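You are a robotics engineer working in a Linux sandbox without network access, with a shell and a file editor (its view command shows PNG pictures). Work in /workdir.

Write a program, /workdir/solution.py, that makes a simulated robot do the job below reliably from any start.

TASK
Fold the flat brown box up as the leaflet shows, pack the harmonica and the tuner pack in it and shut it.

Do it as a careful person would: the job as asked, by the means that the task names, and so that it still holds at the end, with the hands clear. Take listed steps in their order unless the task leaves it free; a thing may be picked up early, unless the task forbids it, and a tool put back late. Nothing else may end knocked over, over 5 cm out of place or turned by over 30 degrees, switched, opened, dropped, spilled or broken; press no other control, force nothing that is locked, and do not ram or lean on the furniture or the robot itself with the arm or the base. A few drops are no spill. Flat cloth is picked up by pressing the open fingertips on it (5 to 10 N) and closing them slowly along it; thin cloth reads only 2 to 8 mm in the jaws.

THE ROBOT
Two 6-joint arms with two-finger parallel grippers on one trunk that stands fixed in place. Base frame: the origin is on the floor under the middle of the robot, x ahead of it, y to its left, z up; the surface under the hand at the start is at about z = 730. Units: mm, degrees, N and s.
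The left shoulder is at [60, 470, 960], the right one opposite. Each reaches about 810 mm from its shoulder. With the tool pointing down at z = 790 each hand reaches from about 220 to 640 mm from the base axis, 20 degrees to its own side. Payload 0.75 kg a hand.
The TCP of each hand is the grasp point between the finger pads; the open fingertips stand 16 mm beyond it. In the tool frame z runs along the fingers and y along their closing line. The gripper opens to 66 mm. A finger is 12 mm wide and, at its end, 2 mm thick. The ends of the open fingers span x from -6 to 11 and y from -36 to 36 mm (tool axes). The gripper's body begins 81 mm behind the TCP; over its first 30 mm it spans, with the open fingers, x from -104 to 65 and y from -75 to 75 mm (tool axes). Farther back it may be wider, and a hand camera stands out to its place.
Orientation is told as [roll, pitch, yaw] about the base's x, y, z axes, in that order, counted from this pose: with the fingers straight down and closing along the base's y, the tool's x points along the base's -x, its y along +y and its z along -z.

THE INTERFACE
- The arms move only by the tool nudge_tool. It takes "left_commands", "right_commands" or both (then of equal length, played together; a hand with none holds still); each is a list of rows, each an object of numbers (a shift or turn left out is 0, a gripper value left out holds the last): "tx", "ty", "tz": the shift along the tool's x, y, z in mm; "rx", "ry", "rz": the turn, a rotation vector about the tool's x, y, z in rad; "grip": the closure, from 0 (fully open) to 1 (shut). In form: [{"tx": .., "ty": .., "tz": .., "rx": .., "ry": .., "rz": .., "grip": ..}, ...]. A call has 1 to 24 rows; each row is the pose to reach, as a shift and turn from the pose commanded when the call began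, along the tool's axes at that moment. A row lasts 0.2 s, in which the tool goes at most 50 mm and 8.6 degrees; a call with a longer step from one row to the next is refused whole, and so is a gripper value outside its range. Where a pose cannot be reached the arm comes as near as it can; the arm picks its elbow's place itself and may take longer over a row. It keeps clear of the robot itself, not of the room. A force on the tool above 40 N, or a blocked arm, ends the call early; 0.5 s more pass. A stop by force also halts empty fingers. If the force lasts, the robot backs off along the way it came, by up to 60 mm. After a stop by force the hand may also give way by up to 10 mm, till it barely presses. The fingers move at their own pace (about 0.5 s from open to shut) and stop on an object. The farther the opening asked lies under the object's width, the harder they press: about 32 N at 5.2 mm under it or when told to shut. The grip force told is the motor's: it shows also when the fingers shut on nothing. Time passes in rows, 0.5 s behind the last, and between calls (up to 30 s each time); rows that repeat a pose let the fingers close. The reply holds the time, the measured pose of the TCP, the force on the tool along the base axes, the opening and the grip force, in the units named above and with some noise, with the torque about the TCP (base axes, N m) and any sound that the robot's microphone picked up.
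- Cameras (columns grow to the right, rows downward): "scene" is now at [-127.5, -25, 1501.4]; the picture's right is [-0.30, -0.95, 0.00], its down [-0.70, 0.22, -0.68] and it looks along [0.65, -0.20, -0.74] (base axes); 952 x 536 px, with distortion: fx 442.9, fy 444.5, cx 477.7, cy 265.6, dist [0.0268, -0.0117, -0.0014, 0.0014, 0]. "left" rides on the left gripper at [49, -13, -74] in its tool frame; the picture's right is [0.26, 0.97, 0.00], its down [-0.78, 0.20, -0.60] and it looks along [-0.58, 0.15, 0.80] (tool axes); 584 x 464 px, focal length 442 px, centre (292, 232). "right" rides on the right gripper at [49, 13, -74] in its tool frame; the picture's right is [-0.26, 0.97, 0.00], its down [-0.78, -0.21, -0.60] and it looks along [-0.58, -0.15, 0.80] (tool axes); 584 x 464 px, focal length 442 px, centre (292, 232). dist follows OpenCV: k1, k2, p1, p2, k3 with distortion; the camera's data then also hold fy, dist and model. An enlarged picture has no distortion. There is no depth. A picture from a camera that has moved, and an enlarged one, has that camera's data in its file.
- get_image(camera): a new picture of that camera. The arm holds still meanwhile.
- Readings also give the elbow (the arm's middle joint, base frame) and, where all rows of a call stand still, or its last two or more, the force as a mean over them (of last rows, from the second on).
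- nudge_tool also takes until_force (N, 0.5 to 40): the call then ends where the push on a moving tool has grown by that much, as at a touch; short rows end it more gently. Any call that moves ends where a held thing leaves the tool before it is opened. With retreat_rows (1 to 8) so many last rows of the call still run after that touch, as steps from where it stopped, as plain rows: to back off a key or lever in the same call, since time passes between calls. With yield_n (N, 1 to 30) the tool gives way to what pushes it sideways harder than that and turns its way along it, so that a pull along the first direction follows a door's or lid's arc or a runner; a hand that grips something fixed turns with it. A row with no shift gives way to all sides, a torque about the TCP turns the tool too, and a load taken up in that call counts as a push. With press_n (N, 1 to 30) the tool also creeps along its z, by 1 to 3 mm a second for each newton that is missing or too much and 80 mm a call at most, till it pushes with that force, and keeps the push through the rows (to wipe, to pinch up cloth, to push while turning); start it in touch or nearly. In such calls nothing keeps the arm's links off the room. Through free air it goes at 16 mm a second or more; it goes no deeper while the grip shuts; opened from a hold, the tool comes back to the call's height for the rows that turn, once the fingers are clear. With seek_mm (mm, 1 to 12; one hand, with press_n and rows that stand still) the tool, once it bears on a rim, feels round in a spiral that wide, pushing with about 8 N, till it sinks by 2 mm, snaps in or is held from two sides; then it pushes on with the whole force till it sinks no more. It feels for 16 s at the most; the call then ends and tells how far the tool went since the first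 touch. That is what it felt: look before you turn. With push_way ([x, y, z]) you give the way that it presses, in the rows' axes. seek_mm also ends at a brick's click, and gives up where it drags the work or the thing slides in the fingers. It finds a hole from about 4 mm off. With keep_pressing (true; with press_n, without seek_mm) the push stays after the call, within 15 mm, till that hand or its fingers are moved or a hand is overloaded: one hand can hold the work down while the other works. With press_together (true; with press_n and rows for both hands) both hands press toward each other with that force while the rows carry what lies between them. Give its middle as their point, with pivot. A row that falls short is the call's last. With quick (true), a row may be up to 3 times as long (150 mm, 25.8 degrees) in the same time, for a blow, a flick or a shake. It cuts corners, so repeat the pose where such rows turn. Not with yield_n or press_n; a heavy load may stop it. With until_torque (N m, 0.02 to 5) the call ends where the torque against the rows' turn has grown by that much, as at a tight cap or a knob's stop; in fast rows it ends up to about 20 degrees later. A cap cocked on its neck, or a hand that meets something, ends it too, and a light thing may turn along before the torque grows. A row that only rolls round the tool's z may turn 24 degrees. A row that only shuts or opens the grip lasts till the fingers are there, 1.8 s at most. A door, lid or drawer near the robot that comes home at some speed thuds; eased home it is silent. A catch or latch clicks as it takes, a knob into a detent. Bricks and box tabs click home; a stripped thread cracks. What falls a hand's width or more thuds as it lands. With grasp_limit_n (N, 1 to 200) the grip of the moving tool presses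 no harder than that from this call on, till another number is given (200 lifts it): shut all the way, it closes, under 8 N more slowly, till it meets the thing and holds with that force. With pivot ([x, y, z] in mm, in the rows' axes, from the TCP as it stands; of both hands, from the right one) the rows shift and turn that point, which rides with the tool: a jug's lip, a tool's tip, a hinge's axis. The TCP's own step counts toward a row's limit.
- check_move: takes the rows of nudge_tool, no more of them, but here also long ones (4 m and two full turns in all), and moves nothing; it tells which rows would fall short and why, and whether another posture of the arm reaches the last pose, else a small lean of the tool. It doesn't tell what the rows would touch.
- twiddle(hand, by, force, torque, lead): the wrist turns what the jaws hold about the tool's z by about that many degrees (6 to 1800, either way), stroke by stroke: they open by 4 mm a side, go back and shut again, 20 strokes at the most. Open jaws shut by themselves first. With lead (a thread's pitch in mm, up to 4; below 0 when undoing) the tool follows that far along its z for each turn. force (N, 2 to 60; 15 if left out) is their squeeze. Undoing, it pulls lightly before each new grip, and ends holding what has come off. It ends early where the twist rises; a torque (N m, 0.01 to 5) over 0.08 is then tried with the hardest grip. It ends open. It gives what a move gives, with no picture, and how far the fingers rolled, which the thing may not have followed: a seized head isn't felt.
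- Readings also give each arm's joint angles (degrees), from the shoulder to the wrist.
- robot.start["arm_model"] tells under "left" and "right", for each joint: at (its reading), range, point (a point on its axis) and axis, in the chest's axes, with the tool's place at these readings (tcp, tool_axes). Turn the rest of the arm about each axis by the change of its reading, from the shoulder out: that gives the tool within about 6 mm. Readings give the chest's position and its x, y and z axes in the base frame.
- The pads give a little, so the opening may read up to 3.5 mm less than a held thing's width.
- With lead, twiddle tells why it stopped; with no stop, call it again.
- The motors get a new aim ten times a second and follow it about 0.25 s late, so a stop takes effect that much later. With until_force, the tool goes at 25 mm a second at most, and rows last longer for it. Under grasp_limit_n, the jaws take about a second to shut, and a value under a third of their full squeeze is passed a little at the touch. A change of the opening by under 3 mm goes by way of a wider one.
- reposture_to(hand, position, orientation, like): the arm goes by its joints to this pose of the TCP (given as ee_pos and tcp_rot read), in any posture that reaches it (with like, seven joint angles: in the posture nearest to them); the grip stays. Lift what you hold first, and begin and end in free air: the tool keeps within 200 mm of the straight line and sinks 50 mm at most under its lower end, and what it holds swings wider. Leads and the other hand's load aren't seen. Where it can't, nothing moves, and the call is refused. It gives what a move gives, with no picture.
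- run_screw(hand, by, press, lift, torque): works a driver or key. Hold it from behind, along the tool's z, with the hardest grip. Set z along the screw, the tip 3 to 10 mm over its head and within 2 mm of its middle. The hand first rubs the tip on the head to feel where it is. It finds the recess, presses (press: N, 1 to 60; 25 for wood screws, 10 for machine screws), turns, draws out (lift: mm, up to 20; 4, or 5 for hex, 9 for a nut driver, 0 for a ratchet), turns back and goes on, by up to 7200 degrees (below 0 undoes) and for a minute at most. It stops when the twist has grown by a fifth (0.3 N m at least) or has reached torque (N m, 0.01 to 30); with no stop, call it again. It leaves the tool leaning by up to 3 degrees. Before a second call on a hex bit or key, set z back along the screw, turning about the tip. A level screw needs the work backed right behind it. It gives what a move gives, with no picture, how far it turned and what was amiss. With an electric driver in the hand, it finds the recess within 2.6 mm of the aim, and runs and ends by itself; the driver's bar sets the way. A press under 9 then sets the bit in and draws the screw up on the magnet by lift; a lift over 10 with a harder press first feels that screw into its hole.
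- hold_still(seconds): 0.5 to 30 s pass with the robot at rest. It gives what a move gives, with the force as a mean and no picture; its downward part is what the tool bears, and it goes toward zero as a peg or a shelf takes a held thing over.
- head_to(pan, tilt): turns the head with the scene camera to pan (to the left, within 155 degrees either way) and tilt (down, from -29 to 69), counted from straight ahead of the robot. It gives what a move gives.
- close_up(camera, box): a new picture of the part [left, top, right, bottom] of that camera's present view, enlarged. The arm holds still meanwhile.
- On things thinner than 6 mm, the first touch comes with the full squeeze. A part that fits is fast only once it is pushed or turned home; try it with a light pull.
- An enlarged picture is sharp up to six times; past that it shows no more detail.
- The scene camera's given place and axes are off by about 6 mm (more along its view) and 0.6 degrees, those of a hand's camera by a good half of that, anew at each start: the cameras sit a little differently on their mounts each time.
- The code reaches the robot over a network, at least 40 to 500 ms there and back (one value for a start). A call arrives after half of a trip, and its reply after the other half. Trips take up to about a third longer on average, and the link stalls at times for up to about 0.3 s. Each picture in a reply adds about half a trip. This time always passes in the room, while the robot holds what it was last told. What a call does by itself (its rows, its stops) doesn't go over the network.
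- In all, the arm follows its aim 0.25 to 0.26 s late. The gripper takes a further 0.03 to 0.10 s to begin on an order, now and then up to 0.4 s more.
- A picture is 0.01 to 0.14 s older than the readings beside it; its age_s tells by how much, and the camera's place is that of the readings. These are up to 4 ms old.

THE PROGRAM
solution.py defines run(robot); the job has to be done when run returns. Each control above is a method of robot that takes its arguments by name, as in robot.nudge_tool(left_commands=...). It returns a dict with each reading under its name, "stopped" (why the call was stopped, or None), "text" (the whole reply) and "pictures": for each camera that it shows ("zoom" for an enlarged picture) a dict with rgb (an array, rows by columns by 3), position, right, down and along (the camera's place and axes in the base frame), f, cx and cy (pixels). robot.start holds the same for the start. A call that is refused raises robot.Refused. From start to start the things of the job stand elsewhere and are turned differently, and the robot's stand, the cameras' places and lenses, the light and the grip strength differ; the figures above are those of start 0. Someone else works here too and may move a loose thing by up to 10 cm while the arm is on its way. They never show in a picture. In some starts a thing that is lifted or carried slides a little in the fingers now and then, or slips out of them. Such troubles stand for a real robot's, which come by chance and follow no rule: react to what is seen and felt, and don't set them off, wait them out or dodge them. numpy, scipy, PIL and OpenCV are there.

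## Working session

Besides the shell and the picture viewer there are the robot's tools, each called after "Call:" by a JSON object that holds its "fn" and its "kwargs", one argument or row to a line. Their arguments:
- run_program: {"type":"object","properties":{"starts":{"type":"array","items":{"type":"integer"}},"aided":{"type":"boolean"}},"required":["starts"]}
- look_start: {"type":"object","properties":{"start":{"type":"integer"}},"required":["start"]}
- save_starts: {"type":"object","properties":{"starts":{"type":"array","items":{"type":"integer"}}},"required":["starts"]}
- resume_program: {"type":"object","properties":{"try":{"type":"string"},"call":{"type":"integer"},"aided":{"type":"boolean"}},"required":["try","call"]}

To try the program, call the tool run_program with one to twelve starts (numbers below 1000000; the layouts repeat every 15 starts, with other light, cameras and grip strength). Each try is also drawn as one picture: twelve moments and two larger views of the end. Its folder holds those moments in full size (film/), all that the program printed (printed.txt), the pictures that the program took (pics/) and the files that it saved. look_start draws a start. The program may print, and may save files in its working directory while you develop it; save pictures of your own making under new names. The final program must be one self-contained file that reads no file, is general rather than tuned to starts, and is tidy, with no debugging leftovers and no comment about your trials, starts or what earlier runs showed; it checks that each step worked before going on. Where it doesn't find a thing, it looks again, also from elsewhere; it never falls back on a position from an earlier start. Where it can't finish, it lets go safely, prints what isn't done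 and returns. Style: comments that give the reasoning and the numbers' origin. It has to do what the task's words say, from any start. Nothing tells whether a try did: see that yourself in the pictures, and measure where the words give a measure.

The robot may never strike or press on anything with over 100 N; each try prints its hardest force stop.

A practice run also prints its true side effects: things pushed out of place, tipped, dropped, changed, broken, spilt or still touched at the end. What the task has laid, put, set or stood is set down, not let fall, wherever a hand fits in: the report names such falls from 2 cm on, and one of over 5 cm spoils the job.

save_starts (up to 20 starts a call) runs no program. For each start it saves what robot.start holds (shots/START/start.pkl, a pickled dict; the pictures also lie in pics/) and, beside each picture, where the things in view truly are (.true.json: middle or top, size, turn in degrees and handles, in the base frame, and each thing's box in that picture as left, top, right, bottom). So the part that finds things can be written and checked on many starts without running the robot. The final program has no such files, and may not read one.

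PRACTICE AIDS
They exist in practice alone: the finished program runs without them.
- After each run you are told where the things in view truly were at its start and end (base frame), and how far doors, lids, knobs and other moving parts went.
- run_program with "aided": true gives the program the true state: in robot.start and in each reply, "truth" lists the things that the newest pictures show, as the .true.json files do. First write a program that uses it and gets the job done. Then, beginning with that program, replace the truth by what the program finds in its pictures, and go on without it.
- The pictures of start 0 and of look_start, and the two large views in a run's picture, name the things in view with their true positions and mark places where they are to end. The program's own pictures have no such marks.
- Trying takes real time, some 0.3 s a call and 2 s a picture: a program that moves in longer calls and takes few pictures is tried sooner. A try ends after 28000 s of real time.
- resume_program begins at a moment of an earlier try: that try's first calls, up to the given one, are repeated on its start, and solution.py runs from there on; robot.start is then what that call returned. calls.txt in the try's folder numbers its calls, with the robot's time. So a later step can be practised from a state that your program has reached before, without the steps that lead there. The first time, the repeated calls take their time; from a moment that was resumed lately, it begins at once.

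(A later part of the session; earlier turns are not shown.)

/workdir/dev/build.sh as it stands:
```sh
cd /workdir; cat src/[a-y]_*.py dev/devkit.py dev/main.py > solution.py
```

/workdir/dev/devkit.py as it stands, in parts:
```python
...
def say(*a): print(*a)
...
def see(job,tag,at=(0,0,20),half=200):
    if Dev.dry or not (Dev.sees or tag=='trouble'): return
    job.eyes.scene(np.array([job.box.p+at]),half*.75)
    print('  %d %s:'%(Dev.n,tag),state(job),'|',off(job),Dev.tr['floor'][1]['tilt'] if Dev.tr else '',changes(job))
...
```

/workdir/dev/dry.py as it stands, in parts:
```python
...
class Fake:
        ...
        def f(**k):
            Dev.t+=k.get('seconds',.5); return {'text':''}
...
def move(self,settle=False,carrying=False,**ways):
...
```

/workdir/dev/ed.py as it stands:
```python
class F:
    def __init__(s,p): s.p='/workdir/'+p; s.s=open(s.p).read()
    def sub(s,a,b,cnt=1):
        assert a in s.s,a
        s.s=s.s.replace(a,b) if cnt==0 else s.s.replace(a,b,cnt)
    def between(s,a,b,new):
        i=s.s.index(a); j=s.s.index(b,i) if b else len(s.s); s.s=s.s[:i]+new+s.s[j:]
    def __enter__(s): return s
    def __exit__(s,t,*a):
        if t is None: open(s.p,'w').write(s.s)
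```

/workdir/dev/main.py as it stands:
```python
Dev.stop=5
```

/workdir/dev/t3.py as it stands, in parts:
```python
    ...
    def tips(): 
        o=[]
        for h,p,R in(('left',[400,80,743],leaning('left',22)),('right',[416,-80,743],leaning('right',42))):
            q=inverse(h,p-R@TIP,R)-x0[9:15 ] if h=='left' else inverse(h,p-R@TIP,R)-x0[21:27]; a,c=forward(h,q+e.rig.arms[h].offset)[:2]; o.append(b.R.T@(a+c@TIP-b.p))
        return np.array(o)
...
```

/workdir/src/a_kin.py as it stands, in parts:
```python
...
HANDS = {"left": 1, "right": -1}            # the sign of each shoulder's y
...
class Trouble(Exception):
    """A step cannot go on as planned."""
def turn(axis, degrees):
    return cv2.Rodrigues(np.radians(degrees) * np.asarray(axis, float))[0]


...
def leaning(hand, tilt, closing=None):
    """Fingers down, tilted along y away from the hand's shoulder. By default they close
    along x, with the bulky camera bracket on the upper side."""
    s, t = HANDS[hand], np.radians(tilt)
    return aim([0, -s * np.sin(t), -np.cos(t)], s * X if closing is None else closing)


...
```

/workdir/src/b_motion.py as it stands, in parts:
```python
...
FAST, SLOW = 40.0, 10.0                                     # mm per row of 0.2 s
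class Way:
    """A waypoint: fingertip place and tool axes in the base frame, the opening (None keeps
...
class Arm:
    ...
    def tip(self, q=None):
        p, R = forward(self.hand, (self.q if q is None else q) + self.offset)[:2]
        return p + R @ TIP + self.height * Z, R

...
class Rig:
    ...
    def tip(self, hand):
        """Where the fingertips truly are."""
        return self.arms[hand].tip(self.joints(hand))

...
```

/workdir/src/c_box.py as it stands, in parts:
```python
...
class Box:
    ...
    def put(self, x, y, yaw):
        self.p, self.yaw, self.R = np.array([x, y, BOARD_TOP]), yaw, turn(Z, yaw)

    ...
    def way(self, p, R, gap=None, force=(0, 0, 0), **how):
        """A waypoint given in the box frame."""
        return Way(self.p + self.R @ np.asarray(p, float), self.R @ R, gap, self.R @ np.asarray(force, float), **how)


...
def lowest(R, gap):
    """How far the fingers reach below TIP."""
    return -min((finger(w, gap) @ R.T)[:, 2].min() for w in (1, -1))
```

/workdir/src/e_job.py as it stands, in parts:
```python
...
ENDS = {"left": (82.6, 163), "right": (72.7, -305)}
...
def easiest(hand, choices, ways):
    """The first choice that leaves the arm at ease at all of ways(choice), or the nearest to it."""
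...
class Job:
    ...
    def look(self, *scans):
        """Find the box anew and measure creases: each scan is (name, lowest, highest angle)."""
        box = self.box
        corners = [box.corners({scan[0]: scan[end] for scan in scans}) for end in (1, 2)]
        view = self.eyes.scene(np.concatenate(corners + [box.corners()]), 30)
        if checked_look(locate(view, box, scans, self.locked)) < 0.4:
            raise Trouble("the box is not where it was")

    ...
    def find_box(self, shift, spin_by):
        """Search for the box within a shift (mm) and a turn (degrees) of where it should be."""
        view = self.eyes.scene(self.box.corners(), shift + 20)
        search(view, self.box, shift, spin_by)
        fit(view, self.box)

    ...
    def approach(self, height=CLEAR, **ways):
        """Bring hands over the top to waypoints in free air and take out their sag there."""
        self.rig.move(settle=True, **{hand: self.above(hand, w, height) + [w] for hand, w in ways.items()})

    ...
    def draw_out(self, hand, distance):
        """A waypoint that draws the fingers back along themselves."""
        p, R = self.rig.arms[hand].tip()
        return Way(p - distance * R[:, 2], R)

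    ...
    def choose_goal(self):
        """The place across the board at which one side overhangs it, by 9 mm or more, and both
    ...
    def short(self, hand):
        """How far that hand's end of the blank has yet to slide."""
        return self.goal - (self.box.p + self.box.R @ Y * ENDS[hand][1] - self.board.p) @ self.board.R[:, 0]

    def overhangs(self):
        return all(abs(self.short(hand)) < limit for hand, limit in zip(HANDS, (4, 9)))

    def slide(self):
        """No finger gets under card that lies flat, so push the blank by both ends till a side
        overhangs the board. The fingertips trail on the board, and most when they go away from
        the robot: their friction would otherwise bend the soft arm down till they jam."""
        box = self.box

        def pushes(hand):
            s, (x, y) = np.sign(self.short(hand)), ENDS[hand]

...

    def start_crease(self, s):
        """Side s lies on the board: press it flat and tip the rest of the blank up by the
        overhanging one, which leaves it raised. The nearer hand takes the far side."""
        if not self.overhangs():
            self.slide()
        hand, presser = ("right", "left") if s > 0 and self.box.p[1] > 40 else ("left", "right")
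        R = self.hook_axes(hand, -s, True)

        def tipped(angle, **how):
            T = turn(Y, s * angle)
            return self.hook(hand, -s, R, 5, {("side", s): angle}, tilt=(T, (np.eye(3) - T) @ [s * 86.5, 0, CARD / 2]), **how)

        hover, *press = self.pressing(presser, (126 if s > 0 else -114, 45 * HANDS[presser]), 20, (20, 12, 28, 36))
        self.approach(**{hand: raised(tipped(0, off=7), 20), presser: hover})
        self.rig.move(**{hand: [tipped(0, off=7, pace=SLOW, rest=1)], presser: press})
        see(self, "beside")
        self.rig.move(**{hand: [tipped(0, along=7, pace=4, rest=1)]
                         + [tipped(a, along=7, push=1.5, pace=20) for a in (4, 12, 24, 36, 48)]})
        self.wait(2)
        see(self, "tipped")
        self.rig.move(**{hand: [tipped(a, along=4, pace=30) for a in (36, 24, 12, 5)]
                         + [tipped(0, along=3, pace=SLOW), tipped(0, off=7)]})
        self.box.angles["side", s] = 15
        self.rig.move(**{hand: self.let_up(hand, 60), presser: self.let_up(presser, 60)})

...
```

Call:
{"fn": "run_program", "kwargs": {
  "starts": [20,25],
  "aided": true
}}

```text
start 20: the program ran to its end; ended at 188 s after 112 calls; force stops 0; side effects: gear box is still touched; picture: runs/042_start20/film.png
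truly, at the start (base frame, mm): flat brown box middle [336.0, -36.0, 739.0], turned -179.0 degrees; harmonica middle [275.0, 256.0, 748.0], turned 76.0 degrees; flat brown box inside top [336.0, -37.0, 741.0], turned -179.0 degrees; tuner pack middle [362.0, -480.0, 749.0], turned 94.0 degrees; flat brown box front wall middle [334.0, 73.0, 739.0], turned to -0.0 degrees (shut 90.0, open 0.0); flat brown box wall top middle [333.0, 102.0, 739.0], turned to -0.0 degrees (shut 90.0, open 0.0); flat brown box inner wall middle [332.0, 132.0, 739.0], turned to -0.0 degrees (shut 90.0, open 0.0); flat brown box left front ear middle [447.0, 74.0, 739.0], turned to -0.0 degrees (shut 90.0, open 0.0); flat brown box right front ear middle [221.0, 69.0, 739.0], turned to -0.0 degrees (shut 90.0, open 0.0); flat brown box left side middle [450.0, -33.0, 739.0], turned to -0.0 degrees (shut 90.0, open 0.0); flat brown box left lid wing middle [444.0, -248.0, 739.0], turned to 0.0 degrees (shut 90.0, open 0.0); flat brown box lid middle [341.0, -247.0, 739.0], turned to 0.0 degrees (shut 90.0, open 0.0); flat brown box lid flap middle [344.0, -345.0, 739.0], turned to 0.0 degrees (shut 90.0, open 0.0); flat brown box right side middle [223.0, -38.0, 739.0], turned to -0.0 degrees (shut 90.0, open 0.0); black work board middle [338.0, -113.0, 734.0], turned -89.0 degrees; flat brown box back wall middle [339.0, -144.0, 739.0], turned to -0.0 degrees (shut 90.0, open 0.0)
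truly, at the end (base frame, mm): flat brown box middle [366.0, -26.0, 739.0], turned -177.0 degrees; harmonica middle [275.0, 256.0, 748.0], turned 76.0 degrees; flat brown box inside top [366.0, -28.0, 741.0], turned -177.0 degrees; tuner pack middle [362.0, -480.0, 749.0], turned 94.0 degrees; black work board middle [339.0, -113.0, 734.0], turned -89.0 degrees; flat brown box back wall middle [373.0, -134.0, 740.0], turned to 0.6 degrees (shut 90.0, open 0.0); flat brown box right side middle [279.0, -32.0, 766.0], turned to 89.4 degrees (shut 90.0, open 0.0); flat brown box left side middle [454.0, -21.0, 766.0], turned to 86.3 degrees (shut 90.0, open 0.0); flat brown box right back ear middle [275.0, -137.0, 766.0], turned to -22.4 degrees (shut 90.0, open 0.0); flat brown box left back ear middle [467.0, -127.0, 765.0], turned to -12.0 degrees (shut 90.0, open 0.0); flat brown box left front ear middle [454.0, 86.0, 766.0], turned to -12.0 degrees (shut 90.0, open 0.0); flat brown box lid middle [379.0, -237.0, 740.0], turned to -0.7 degrees (shut 90.0, open 0.0); flat brown box front wall middle [359.0, 82.0, 740.0], turned to 0.1 degrees (shut 90.0, open 0.0); flat brown box wall top middle [358.0, 112.0, 740.0], turned to -0.0 degrees (shut 90.0, open 0.0); flat brown box right lid wing middle [277.0, -247.0, 740.0], turned to 1.4 degrees (shut 90.0, open 0.0); flat brown box inner wall middle [356.0, 141.0, 740.0], turned to 0.0 degrees (shut 90.0, open 0.0)
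truly, parts that move: flat brown box front wall turns from 90 (shut) to 0 (open) degrees: -0 at the start, -0 to 0.7 on the way, 0.1 at the end; flat brown box wall top turns from 90 (shut) to 0 (open) degrees: -0 at the start, -0 to 0.3 on the way, -0 at the end; flat brown box inner wall turns from 90 (shut) to 0 (open) degrees: -0 at the start, -0 to 0.1 on the way, 0 at the end; flat brown box left front ear turns from 90 (shut) to 0 (open) degrees: -0 at the start, -27.5 to 0.1 on the way, -12 at the end; flat brown box right front ear turns from 90 (shut) to 0 (open) degrees: -0 at the start, -46.1 to 0.1 on the way, -22.4 at the end; flat brown box left side turns from 90 (shut) to 0 (open) degrees: -0 at the start, -0 to 146.2 on the way, 86.3 at the end; flat brown box left lid wing turns from 90 (shut) to 0 (open) degrees: 0 at the start, 0 to 0.2 on the way, 0.2 at the end; flat brown box lid turns from 90 (shut) to 0 (open) degrees: 0 at the start, -0.9 to 0.1 on the way, -0.7 at the end

start 25: the program ran to its end; ended at 85 s after 66 calls; force stops 2, the hardest at 42 N; side effects: none; picture: runs/042_start25/film.png
truly, at the start (base frame, mm): flat brown box middle [421.0, 91.0, 739.0], turned -180.0 degrees; harmonica middle [455.0, 367.0, 748.0], turned 4.0 degrees; flat brown box inside top [421.0, 89.0, 741.0], turned -180.0 degrees; tuner pack middle [430.0, -360.0, 749.0], turned 117.0 degrees; flat brown box lid middle [422.0, -121.0, 739.0], turned to 0.0 degrees (shut 90.0, open 0.0); flat brown box right lid wing middle [319.0, -124.0, 739.0], turned to 0.0 degrees (shut 90.0, open 0.0); flat brown box lid flap middle [422.0, -219.0, 739.0], turned to 0.0 degrees (shut 90.0, open 0.0); flat brown box back wall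 middle [421.0, -18.0, 739.0], turned to -0.0 degrees (shut 90.0, open 0.0); flat brown box left lid wing middle [524.0, -124.0, 739.0], turned to 0.0 degrees (shut 90.0, open 0.0); flat brown box right back ear middle [308.0, -17.0, 739.0], turned to 0.0 degrees (shut 90.0, open 0.0); black work board middle [421.0, 13.0, 734.0], turned -90.0 degrees; flat brown box left back ear middle [534.0, -17.0, 739.0], turned to 0.0 degrees (shut 90.0, open 0.0); flat brown box right front ear middle [308.0, 198.0, 739.0], turned to -0.0 degrees (shut 90.0, open 0.0); flat brown box wall top middle [421.0, 229.0, 739.0], turned to -0.0 degrees (shut 90.0, open 0.0); flat brown box right side middle [308.0, 90.0, 739.0], turned to -0.0 degrees (shut 90.0, open 0.0); flat brown box inner wall middle [421.0, 258.0, 739.0], turned to -0.0 degrees (shut 90.0, open 0.0)
truly, at the end (base frame, mm): flat brown box middle [447.0, 94.0, 739.0], turned -180.0 degrees; harmonica middle [455.0, 367.0, 748.0], turned 4.0 degrees; flat brown box inside top [447.0, 92.0, 741.0], turned -180.0 degrees; tuner pack middle [430.0, -360.0, 749.0], turned 117.0 degrees; flat brown box wall top middle [447.0, 232.0, 739.0], turned to -0.0 degrees (shut 90.0, open 0.0); flat brown box lid middle [448.0, -117.0, 739.0], turned to 0.0 degrees (shut 90.0, open 0.0); flat brown box front wall middle [447.0, 202.0, 739.0], turned to 0.0 degrees (shut 90.0, open 0.0); flat brown box inner wall middle [447.0, 261.0, 739.0], turned to 0.0 degrees (shut 90.0, open 0.0); flat brown box back wall middle [448.0, -14.0, 739.0], turned to -0.0 degrees (shut 90.0, open 0.0); flat brown box left lid wing middle [550.0, -121.0, 740.0], turned to 0.1 degrees (shut 90.0, open 0.0); flat brown box left front ear middle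 [560.0, 201.0, 740.0], turned to 0.0 degrees (shut 90.0, open 0.0); black work board middle [422.0, 13.0, 734.0], turned -90.0 degrees; flat brown box right lid wing middle [345.0, -121.0, 740.0], turned to 0.1 degrees (shut 90.0, open 0.0); flat brown box left back ear middle [561.0, -14.0, 740.0], turned to 0.0 degrees (shut 90.0, open 0.0); flat brown box right front ear middle [334.0, 201.0, 740.0], turned to 0.0 degrees (shut 90.0, open 0.0); flat brown box lid flap middle [448.0, -216.0, 739.0], turned to 0.0 degrees (shut 90.0, open 0.0)
truly, parts that move: flat brown box lid turns from 90 (shut) to 0 (open) degrees: 0 at the start, 0 to 0.1 on the way, 0 at the end; flat brown box right lid wing turns from 90 (shut) to 0 (open) degrees: 0 at the start, 0 to 0.1 on the way, 0.1 at the end; flat brown box lid flap turns from 90 (shut) to 0 (open) degrees: 0 at the start, 0 to 0 on the way, 0 at the end; flat brown box back wall turns from 90 (shut) to 0 (open) degrees: -0 at the start, -0.1 to -0 on the way, -0 at the end; flat brown box left lid wing turns from 90 (shut) to 0 (open) degrees: 0 at the start, 0 to 0.1 on the way, 0.1 at the end; flat brown box right back ear turns from 90 (shut) to 0 (open) degrees: 0 at the start, 0 to 0 on the way, 0 at the end; flat brown box left back ear turns from 90 (shut) to 0 (open) degrees: 0 at the start, 0 to 0 on the way, 0 at the end; flat brown box right front ear turns from 90 (shut) to 0 (open) degrees: -0 at the start, -0 to -0 on the way, 0 at the end
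```

```bash
cd /workdir && sed 's/np.float64//g' runs/042_start20/log.txt | cut -c1-175 | tail -n +5;  sed 's/np.float64//g' runs/042_start25/log.txt | cut -c1-130 | tail -n +5 | head -32
```

```text
== 1 slide it to the board's edge: call 20 t 32
goal 35
 22 look 0.80 moved [ 0.2 -0.1] err [ 0.2 -0.1  0. ]  |  
  24 slid: L[-59 163 29] e[-1 0 1] F[2 -1 -2] g0 R[-44 -305  27] e[3 0 -1] F[3 0 -2] g0 | [-27.8  -4.1  -0.7] 0 
short [(10.2), (3.9)]
 27 look 0.50 moved [-0.1  0. ] err [-0.9  0.1  0.1]  |  
  29 slid: L[-82 163 29] e[0 0 1] F[4 -1 -2] g0 R[-79 -306  29] e[0 -1 1] F[2 0 -3] g0 | [-0.9  0.1  0.4] 0 
short [(9.0), (4.3)]
 32 look 0.50 moved [-0.1  0. ] err [-0.2  0.2  0.2]  |  
  34 slid: L[-83 163 29] e[0 0 1] F[3 -2 -2] g0 R[-79 -305  29] e[0 0 1] F[3 0 -2] g0 | [-1.2  0.2  0.4] 0 
short [(7.7), (4.7)]
FAILED
FAILED
goal 35
 39 look 0.50 moved [0.1 0.1] err [-0.3  0.1  0.2]  |  
  41 slid: L[-84 164 28] e[1 1 0] F[2 -2 -4] g0 R[-74 -304  28] e[5 1 0] F[3 1 -3] g0 | [-0.3  0.1  0. ] 0 
short [(7.5), (4.4)]
 44 look 0.50 moved [ 0. -0.] err [-0.1  0.   0.1]  |  
  46 slid: L[-85 164 28] e[0 1 0] F[2 -2 -3] g0 R[-77 -305  30] e[2 0 2] F[3 0 -3] g0 | [-0.1  0.   0.1] 0 
short [(7.5), (4.4)]
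 49 look 0.50 moved [ 0. -0.] err [-0.1  0.   0.1]  |  
  51 slid: L[-85 164 28] e[0 1 0] F[3 -2 -2] g0 R[-78 -305  28] e[0 0 0] F[3 0 -3] g0 | [-0.1  0.   0.1] 0 
short [(7.5), (4.3)]
FAILED
FAILED
goal 35
 56 look 0.50 moved [0.1 0. ] err [-0.1 -0.   0.1]  |  
  58 slid: L[-83 161 29] e[2 -2 1] F[2 -3 -2] g0 R[-75 -305  29] e[3 1 1] F[3 0 -3] g0 | [-1.1 -0.   0.4] 0 
short [(5.6), (5.0)]
 61 look 0.50 moved [ 0. -0.] err [-0.1 -0.1  0.1]  |  
  63 slid: L[-86 163 28] e[1 0 0] F[3 -2 -2] g0 R[-77 -307  27] e[1 -2 -1] F[2 1 -3] g0 | [-0.1 -0.1  0.1] 0 
short [(5.8), (4.9)]
 66 look 0.49 moved [ 0.1 -0. ] err [-0.1 -0.1  0.1]  |  
  68 slid: L[-89 162 26] e[-2 -1 -2] F[3 -3 -4] g0 R[-80 -306  29] e[-2 -1 1] F[3 1 -3] g0 | [-0.1 -0.1  0.1] 0 
short [(5.6), (5.0)]
FAILED
FAILED
goal 35
 73 look 0.49 moved [ 0.2 -0. ] err [-0.  -0.1  0.1]  |  
  75 slid: L[-84 163 30] e[3 0 2] F[3 -3 -4] g0 R[-75 -304  30] e[3 1 2] F[4 1 -3] g0 | [-1.  -0.1  0.3] 0 
short [(4.0), (4.7)]
 78 look 0.50 moved [ 0. -0.] err [0.1 0.  0.1]  |  
  80 slid: L[-89 163 28] e[0 0 0] F[2 -3 -3] g0 R[-78 -306  29] e[0 -1 2] F[3 0 -2] g0 | [0.1 0.  0.1] 0 
short [(4.0), (4.7)]
 83 look 0.50 moved [0.1 0. ] err [0.1 0.  0.1]  |  
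  85 slid: L[-86 165 28] e[2 2 0] F[4 -2 -3] g0 R[-78 -306  28] e[0 -1 0] F[3 0 -3] g0 | [0.1 0.  0.1] 0 
short [(4.0), (4.7)]
== 2 start a side's crease: call 86 t 122
  89 beside: L[116 60  6] e[2 0 0] F[-6 4 2] g66 R[-115 -49  5] e[0 -4 1] F[-2 -4 34] g0 | [0.  0.  0.2] 0 
  92 tipped: L[27 58 170] e[-6 -2 -4] F[7 -3 -1] g66 R[-115 -49  5] e[-1 -4 1] F[-1 -2 30] g0 | [28.  -2.  -1.1] 46 side+ 9, side- 46, back 16, wing- 8, bear- 2
 95 look 0.49 moved [-0.6  3.6] err [ 0.3 -0.5  0.1] side-=0 | side+ 1, side- 13, back 1, wing- 1 | WRONG side- 0/13
== 3 fold the near side up: call 95 t 140
  98 beside side: L[-111  55  9] e[2 -5 3] F[0 -1 1] g66 R[0 -51  7] e[0 -1 0] F[-5 -5 26] g0 | [-0.7 -0.5  0. ] 0 
  101 side held: L[-18 61 19] e[2 1 -4] F[-6 -1 10] g66 R[1 -51  7] e[1 -1 0] F[-2 -1 26] g0 | [-1.7 -0.5  0.1] 0 fear- -46, side- 151, bear- -46
 104 look 0.51 moved [1.6 0.8] err [-0.1 -0.6  0.1] side-=0 | fear- -22, side- 89, bear- -22 | WRONG fear- -14/-22 side- 0/89 bear- -11/-22
== 4 fold the far side up: call 104 t 165
  106 beside side: L[115 60  6] e[0 0 0] F[-5 3 2] g66 R[0 -51  7] e[1 0 0] F[-2 -1 26] g0 | [-0.1 -0.6  0.1] 0 
  109 side held: L[17 60 35] e[-4 0 0] F[8 0 7] g66 R[-1 -50  7] e[0 1 0] F[-2 -2 26] g0 | [ 1.9 -1.6 -0.9] 0 fear+ -28, side+ 146, bear+ -28
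 112 look 0.91 moved [-1.9  1.1] err [-0.1 -0.7  0.1] side+=86 | fear+ -12, side+ 86, bear+ -12 
The box is folded, packed and shut.
== 1 slide it to the board's edge: call 20 t 27
goal 35
 22 look 0.56 moved [0.1 0. ] err [ 0.1  0.  -0. ]  |  
STOP 23 stopped in row 11 (left hand): the force on the tool passed its limit at 40 N (the readings are from after the stop); the 
Trouble: stopped in row 11 (left hand): the force on the tool passed its limit at 40 N (the readings are from after the stop); the
  24 trouble: L[-94 162  4] e[0 0 0] F[0 0 1] g0 R[-82 -303  3] e[0 0 0] F[4 0 3] g0 | [ 0.1  0.  -0. ] 0 
FAILED
goal 35
 28 look 0.56 moved [-0. -0.] err [ 0.1  0.1 -0. ]  |  
STOP 29 stopped in row 12 (left hand): the force on the tool passed its limit at 42 N (the readings are from after the stop); the 
Trouble: stopped in row 12 (left hand): the force on the tool passed its limit at 42 N (the readings are from after the stop); the
  30 trouble: L[-87 161  4] e[0 0 0] F[0 0 1] g0 R[-57 -307  3] e[0 0 0] F[7 1 2] g0 | [-4.9 -2.9 -2.2] 0 
FAILED
goal 35
 34 look 0.57 moved [-0.2 -0. ] err [-0.1  0.9 -0. ]  |  
  36 slid: L[-59 165 28] e[1 2 0] F[5 -2 -2] g0 R[-65 -306  30] e[-2 -2 2] F[3 1 -3] g0 | [-15.1   1.9   2.9] 0 
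short [(10.0), (20.2)]
 39 look 0.40 moved [0.1 0.1] err [-0.4  0.4  0. ]  |  
  41 slid: L[-87 163 28] e[-4 0 0] F[3 -1 -3] g0 R[-65 -307  27] e[-2 -2 0] F[4 2 -3] g0 | [-1.4 -0.6 -1.1] 0 
short [(11.6), (12.5)]
 44 look 0.40 moved [-0.  0.] err [0.1 0.8 0. ]  |  
  46 slid: L[-85 162 28] e[-4 -1 0] F[3 -2 -3] g0 R[-72 -304  27] e[-2 1 -1] F[4 2 -3] g0 | [0.1 0.8 0. ] 0 
short [(11.8), (12.5)]
FAILED
FAILED
goal 35
 51 look 0.38 moved [0. 0.] err [0.2 0.8 0. ]  |  
  53 slid: L[-78 162 29] e[4 -1 1] F[4 -1 -3] g0 R[-72 -306  27] e[-2 -1 -1] F[2 1 -3] g0 | [-2.8 -0.2 -0.2] 0 
short [(8.9), (9.0)]
 56 look 0.34 moved [0.2 0. ] err [ 0.3  0.4 -0.1]  |  
  58 slid: L[-86 162 28] e[-2 -1 0] F[3 -2 -3] g0 R[-75 -303  26] e[-2 2 -2] F[4 1 -2] g0 | [ 0.3  0.4 -0.1] 0 
short [(9.0), (9.0)]
```

```bash
cd /workdir && cat > /tmp/e.py <<'EOF'
exec(open('/workdir/dev/ed.py').read())
with F('src/e_job.py') as f:
    f.between("    def slide(self):","    def start_crease",'''    def skim(self, travels):
        """Move fingertips that press on the board along the box's x, 1 mm above the board: on it,
        their friction would bend the soft arm down till they jam. That is finer than the
        arms follow, so each short step corrects the height that the last one reached."""
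        rig, along = self.rig, self.box.R[:, 0]
        ends = {hand: rig.tip(hand)[0] + travel * along + 1.3 * Z for hand, travel in travels.items()}
        for _ in range(24):
            ways = {}
            for hand, end in ends.items():
                (aimed, R), lack = rig.arms[hand].tip(), end - rig.tip(hand)[0]
                forth = along * np.sign(travels[hand])
                if lack @ forth > 1:
                    step = min(lack @ forth, 8 - (aimed - end + lack) @ forth)
                    ways[hand] = [Way(aimed + step * forth + 0.8 * lack[2] * Z, R, pace=5)]
            say("   skim", *[np.round(end - rig.tip(hand)[0], 1) for hand, end in ends.items()])
            if not ways:
                return
            rig.move(**ways)

    def slide(self):
        """No finger gets under card that lies flat, so push the blank by both ends till a side
        overhangs the board. The fingers trail, which keeps them off the arms' plate."""
        box = self.box

        def beside(hand):
            s, (x, y) = np.sign(self.short(hand)), ENDS[hand]

            def ways(R):
                p = np.array([-s * (x + 26), y, lowest(R, 0)])
                return [box.way(p + 15 * Z, R, 0), box.way(p, R, force=-8 * Z, pace=SLOW, rest=1)]

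            return ways(easiest(hand, [turn(Y, s * trail) @ leaning(hand, lean) for trail in (12, 20, 28, 4)
                                       for lean in (28, 36, 20, 44)], ways))

        self.choose_goal()
        say("goal", self.goal)
        for _ in range(3):
            shorts, before = {hand: self.short(hand) for hand in HANDS if abs(self.short(hand)) > 2}, box.p
            self.approach(25, **{hand: beside(hand)[0] for hand in shorts})
            self.look()
            if np.linalg.norm(box.p - before) > 4:
                raise Trouble("the blank was moved")
            self.rig.move(**{hand: beside(hand) for hand in shorts})
            self.skim({hand: short + 22.5 * np.sign(short) for hand, short in shorts.items()})
            self.rig.move(**{hand: [self.draw_out(hand, 30)] for hand in shorts})
            see(self, "slid")
            shift = 0.65 * self.short("left") + 0.35 * self.short("right")
            box.put(*(box.p + shift * self.board.R[:, 0])[:2], self.board.yaw)
            self.find_box(24, 6)
            say("short", np.array([self.short(hand) for hand in HANDS]))
            if self.overhangs():
                return

''')
    f.sub('''self.rig.move(**{hand: [self.draw_out(hand, 30)] for hand in shorts})''','''tips = {hand: self.rig.arms[hand].tip() for hand in shorts}
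            self.rig.move(**{hand: [Way(p + [-12 * np.sign(shorts[hand]), 0, 25], R)] for hand, (p, R) in tips.items()})''')
EOF
python3 /tmp/e.py; echo "Dev.stop=2" > dev/main.py; sh dev/build.sh; export OMP_NUM_THREADS=1; python3 dev/dry.py 5,13,6 1 | grep -v "^The\|skim" & python3 dev/dry.py 7,8,10 1 | grep -v "^The\|skim"; wait
```

```text
goal 35
short [-0. -0.]
layout 5 time 348
goal -75
short [0. 0.]
layout 13 time 347
goal -55
short [0. 0.]
layout 6 time 349
goal 35
short [0. 0.]
layout 7 time 344
goal 35
short [-0. -0.]
layout 8 time 341
goal 35
short [0. 0.]
layout 10 time 349
```

Call:
{"fn": "run_program", "kwargs": {
  "starts": [20,25],
  "aided": true
}}

```text
start 20: the program ran to its end; ended at 56 s after 42 calls; force stops 0; side effects: none; picture: runs/043_start20/film.png
truly, at the start (base frame, mm): flat brown box middle [336.0, -36.0, 739.0], turned -179.0 degrees; harmonica middle [275.0, 256.0, 748.0], turned 76.0 degrees; flat brown box inside top [336.0, -37.0, 741.0], turned -179.0 degrees; tuner pack middle [362.0, -480.0, 749.0], turned 94.0 degrees; flat brown box front wall middle [334.0, 73.0, 739.0], turned to -0.0 degrees (shut 90.0, open 0.0); flat brown box wall top middle [333.0, 102.0, 739.0], turned to -0.0 degrees (shut 90.0, open 0.0); flat brown box inner wall middle [332.0, 132.0, 739.0], turned to -0.0 degrees (shut 90.0, open 0.0); flat brown box left front ear middle [447.0, 74.0, 739.0], turned to -0.0 degrees (shut 90.0, open 0.0); flat brown box right front ear middle [221.0, 69.0, 739.0], turned to -0.0 degrees (shut 90.0, open 0.0); flat brown box left side middle [450.0, -33.0, 739.0], turned to -0.0 degrees (shut 90.0, open 0.0); flat brown box left lid wing middle [444.0, -248.0, 739.0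], turned to 0.0 degrees (shut 90.0, open 0.0); flat brown box lid middle [341.0, -247.0, 739.0], turned to 0.0 degrees (shut 90.0, open 0.0); flat brown box lid flap middle [344.0, -345.0, 739.0], turned to 0.0 degrees (shut 90.0, open 0.0); flat brown box right side middle [223.0, -38.0, 739.0], turned to -0.0 degrees (shut 90.0, open 0.0); black work board middle [338.0, -113.0, 734.0], turned -89.0 degrees; flat brown box back wall middle [339.0, -144.0, 739.0], turned to -0.0 degrees (shut 90.0, open 0.0)
truly, at the end (base frame, mm): flat brown box middle [370.0, -32.0, 739.0], turned -179.0 degrees; harmonica middle [275.0, 256.0, 748.0], turned 76.0 degrees; flat brown box inside top [370.0, -34.0, 741.0], turned -179.0 degrees; tuner pack middle [362.0, -480.0, 749.0], turned 94.0 degrees; flat brown box right front ear middle [255.0, 73.0, 740.0], turned to 0.0 degrees (shut 90.0, open 0.0); flat brown box lid flap middle [375.0, -342.0, 739.0], turned to -0.0 degrees (shut 90.0, open 0.0); flat brown box inner wall middle [367.0, 135.0, 739.0], turned to 0.0 degrees (shut 90.0, open 0.0); flat brown box wall top middle [367.0, 106.0, 739.0], turned to -0.0 degrees (shut 90.0, open 0.0); flat brown box front wall middle [368.0, 76.0, 740.0], turned to -0.0 degrees (shut 90.0, open 0.0); flat brown box right lid wing middle [271.0, -248.0, 740.0], turned to 0.2 degrees (shut 90.0, open 0.0); flat brown box lid middle [373.0, -243.0, 739.0], turned to 0.0 degrees (shut 90.0, open 0.0); flat brown box right side middle [256.0, -34.0, 740.0], turned to 0.0 degrees (shut 90.0, open 0.0); flat brown box left lid wing middle [476.0, -245.0, 740.0], turned to 0.2 degrees (shut 90.0, open 0.0); flat brown box left front ear middle [481.0, 77.0, 740.0], turned to 0.0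 degrees (shut 90.0, open 0.0); flat brown box right back ear middle [258.0, -142.0, 740.0], turned to 0.0 degrees (shut 90.0, open 0.0); flat brown box back wall middle [371.0, -140.0, 739.0], turned to 0.0 degrees (shut 90.0, open 0.0)
truly, parts that move: flat brown box front wall turns from 90 (shut) to 0 (open) degrees: -0 at the start, -0 to -0 on the way, -0 at the end; flat brown box wall top turns from 90 (shut) to 0 (open) degrees: -0 at the start, -0 to 0.3 on the way, -0 at the end; flat brown box inner wall turns from 90 (shut) to 0 (open) degrees: -0 at the start, -0 to -0 on the way, 0 at the end; flat brown box left front ear turns from 90 (shut) to 0 (open) degrees: -0 at the start, -0 to -0 on the way, 0 at the end; flat brown box right front ear turns from 90 (shut) to 0 (open) degrees: -0 at the start, -0 to -0 on the way, 0 at the end; flat brown box left side turns from 90 (shut) to 0 (open) degrees: -0 at the start, -0 to -0 on the way, -0 at the end; flat brown box left lid wing turns from 90 (shut) to 0 (open) degrees: 0 at the start, 0 to 0.2 on the way, 0.2 at the end; flat brown box lid turns from 90 (shut) to 0 (open) degrees: 0 at the start, 0 to 0.1 on the way, 0 at the end

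start 25: the program ran to its end; ended at 58 s after 57 calls; force stops 0; side effects: none; picture: runs/043_start25/film.png
truly, at the start (base frame, mm): flat brown box middle [421.0, 91.0, 739.0], turned -180.0 degrees; harmonica middle [455.0, 367.0, 748.0], turned 4.0 degrees; flat brown box inside top [421.0, 89.0, 741.0], turned -180.0 degrees; tuner pack middle [430.0, -360.0, 749.0], turned 117.0 degrees; flat brown box lid middle [422.0, -121.0, 739.0], turned to 0.0 degrees (shut 90.0, open 0.0); flat brown box right lid wing middle [319.0, -124.0, 739.0], turned to 0.0 degrees (shut 90.0, open 0.0); flat brown box lid flap middle [422.0, -219.0, 739.0], turned to 0.0 degrees (shut 90.0, open 0.0); flat brown box back wall middle [421.0, -18.0, 739.0], turned to -0.0 degrees (shut 90.0, open 0.0); flat brown box left lid wing middle [524.0, -124.0, 739.0], turned to 0.0 degrees (shut 90.0, open 0.0); flat brown box right back ear middle [308.0, -17.0, 739.0], turned to 0.0 degrees (shut 90.0, open 0.0); black work board middle [421.0, 13.0, 734.0], turned -90.0 degrees; flat brown box left back ear middle [534.0, -17.0, 739.0], turned to 0.0 degrees (shut 90.0, open 0.0); flat brown box right front ear middle [308.0, 198.0, 739.0], turned to -0.0 degrees (shut 90.0, open 0.0); flat brown box wall top middle [421.0, 229.0, 739.0], turned to -0.0 degrees (shut 90.0, open 0.0); flat brown box right side middle [308.0, 90.0, 739.0], turned to -0.0 degrees (shut 90.0, open 0.0); flat brown box inner wall middle [421.0, 258.0, 739.0], turned to -0.0 degrees (shut 90.0, open 0.0)
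truly, at the end (base frame, mm): flat brown box middle [453.0, 94.0, 739.0], turned 180.0 degrees; harmonica middle [455.0, 367.0, 748.0], turned 4.0 degrees; flat brown box inside top [453.0, 93.0, 741.0], turned 180.0 degrees; tuner pack middle [430.0, -360.0, 749.0], turned 117.0 degrees; flat brown box right front ear middle [340.0, 202.0, 740.0], turned to 0.0 degrees (shut 90.0, open 0.0); flat brown box lid flap middle [452.0, -215.0, 739.0], turned to 0.0 degrees (shut 90.0, open 0.0); flat brown box inner wall middle [453.0, 262.0, 739.0], turned to 0.0 degrees (shut 90.0, open 0.0); flat brown box wall top middle [453.0, 232.0, 739.0], turned to -0.0 degrees (shut 90.0, open 0.0); flat brown box right lid wing middle [350.0, -120.0, 740.0], turned to 0.2 degrees (shut 90.0, open 0.0); flat brown box front wall middle [453.0, 203.0, 739.0], turned to -0.0 degrees (shut 90.0, open 0.0); flat brown box lid middle [452.0, -117.0, 739.0], turned to -0.0 degrees (shut 90.0, open 0.0); flat brown box right side middle [340.0, 95.0, 740.0], turned to 0.0 degrees (shut 90.0, open 0.0); flat brown box left lid wing middle [555.0, -121.0, 740.0], turned to 0.1 degrees (shut 90.0, open 0.0); flat brown box right back ear middle [340.0, -13.0, 740.0], turned to 0.0 degrees (shut 90.0, open 0.0); flat brown box left front ear middle [566.0, 202.0, 740.0], turned to 0.0 degrees (shut 90.0, open 0.0); flat brown box back wall middle [453.0, -14.0, 739.0], turned to 0.0 degrees (shut 90.0, open 0.0)
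truly, parts that move: flat brown box lid turns from 90 (shut) to 0 (open) degrees: 0 at the start, 0 to 0.1 on the way, -0 at the end; flat brown box right lid wing turns from 90 (shut) to 0 (open) degrees: 0 at the start, 0 to 0.2 on the way, 0.2 at the end; flat brown box lid flap turns from 90 (shut) to 0 (open) degrees: 0 at the start, 0 to 0 on the way, 0 at the end; flat brown box back wall turns from 90 (shut) to 0 (open) degrees: -0 at the start, -0.1 to -0 on the way, 0 at the end; flat brown box left lid wing turns from 90 (shut) to 0 (open) degrees: 0 at the start, 0 to 0.1 on the way, 0.1 at the end; flat brown box right back ear turns from 90 (shut) to 0 (open) degrees: 0 at the start, 0 to 0 on the way, 0 at the end; flat brown box left back ear turns from 90 (shut) to 0 (open) degrees: 0 at the start, 0 to 0 on the way, 0 at the end; flat brown box right front ear turns from 90 (shut) to 0 (open) degrees: -0 at the start, -0 to -0 on the way, 0 at the end
```

```bash
cd /workdir; ls; ls runs | tail -20; wc -l src/*.py dev/*.py; cat dev/main.py; cat dev/build.sh
```

```text
dev
pics
runs
shots
solution.py
src
src_old
start0
037_start0
037_start5
037_start9
038_start0
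038_start10
038_start13
038_start5
039_start0
039_start21
039_start37
040_start15
040_start20
040_start22
040_start25
041_start20
041_start25
042_start20
042_start25
043_start20
043_start25
   105 src/a_kin.py
   148 src/b_motion.py
   125 src/c_box.py
   393 src/d_eyes.py
   799 src/e_job.py
    11 src/f_run.py
    44 dev/ba0.py
    23 dev/cal.py
    15 dev/col.py
    10 dev/crop.py
   104 dev/devkit.py
   137 dev/dry.py
     7 dev/drymain.py
    12 dev/drysum.py
    21 dev/e1.py
    24 dev/e2.py
    30 dev/e3.py
    45 dev/e4.py
    19 dev/e5.py
    10 dev/ed.py
    34 dev/env.py
    17 dev/fing.py
    26 dev/fing2.py
    14 dev/fitcal.py
    46 dev/fitmodel.py
    45 dev/head.py
    22 dev/kin.py
    57 dev/lib0.py
    94 dev/lib1.py
     1 dev/main.py
    20 dev/main_keep.py
     7 dev/mc.py
    11 dev/mont.py
     4 dev/setup0.py
    12 dev/t1.py
     5 dev/t2.py
    25 dev/t3.py
    18 dev/u.py
    23 dev/val.py
    62 dev/vis.py
    16 dev/vw.py
  2641 total
Dev.stop=2
cd /workdir; cat src/[a-y]_*.py dev/devkit.py dev/main.py > solution.py
```

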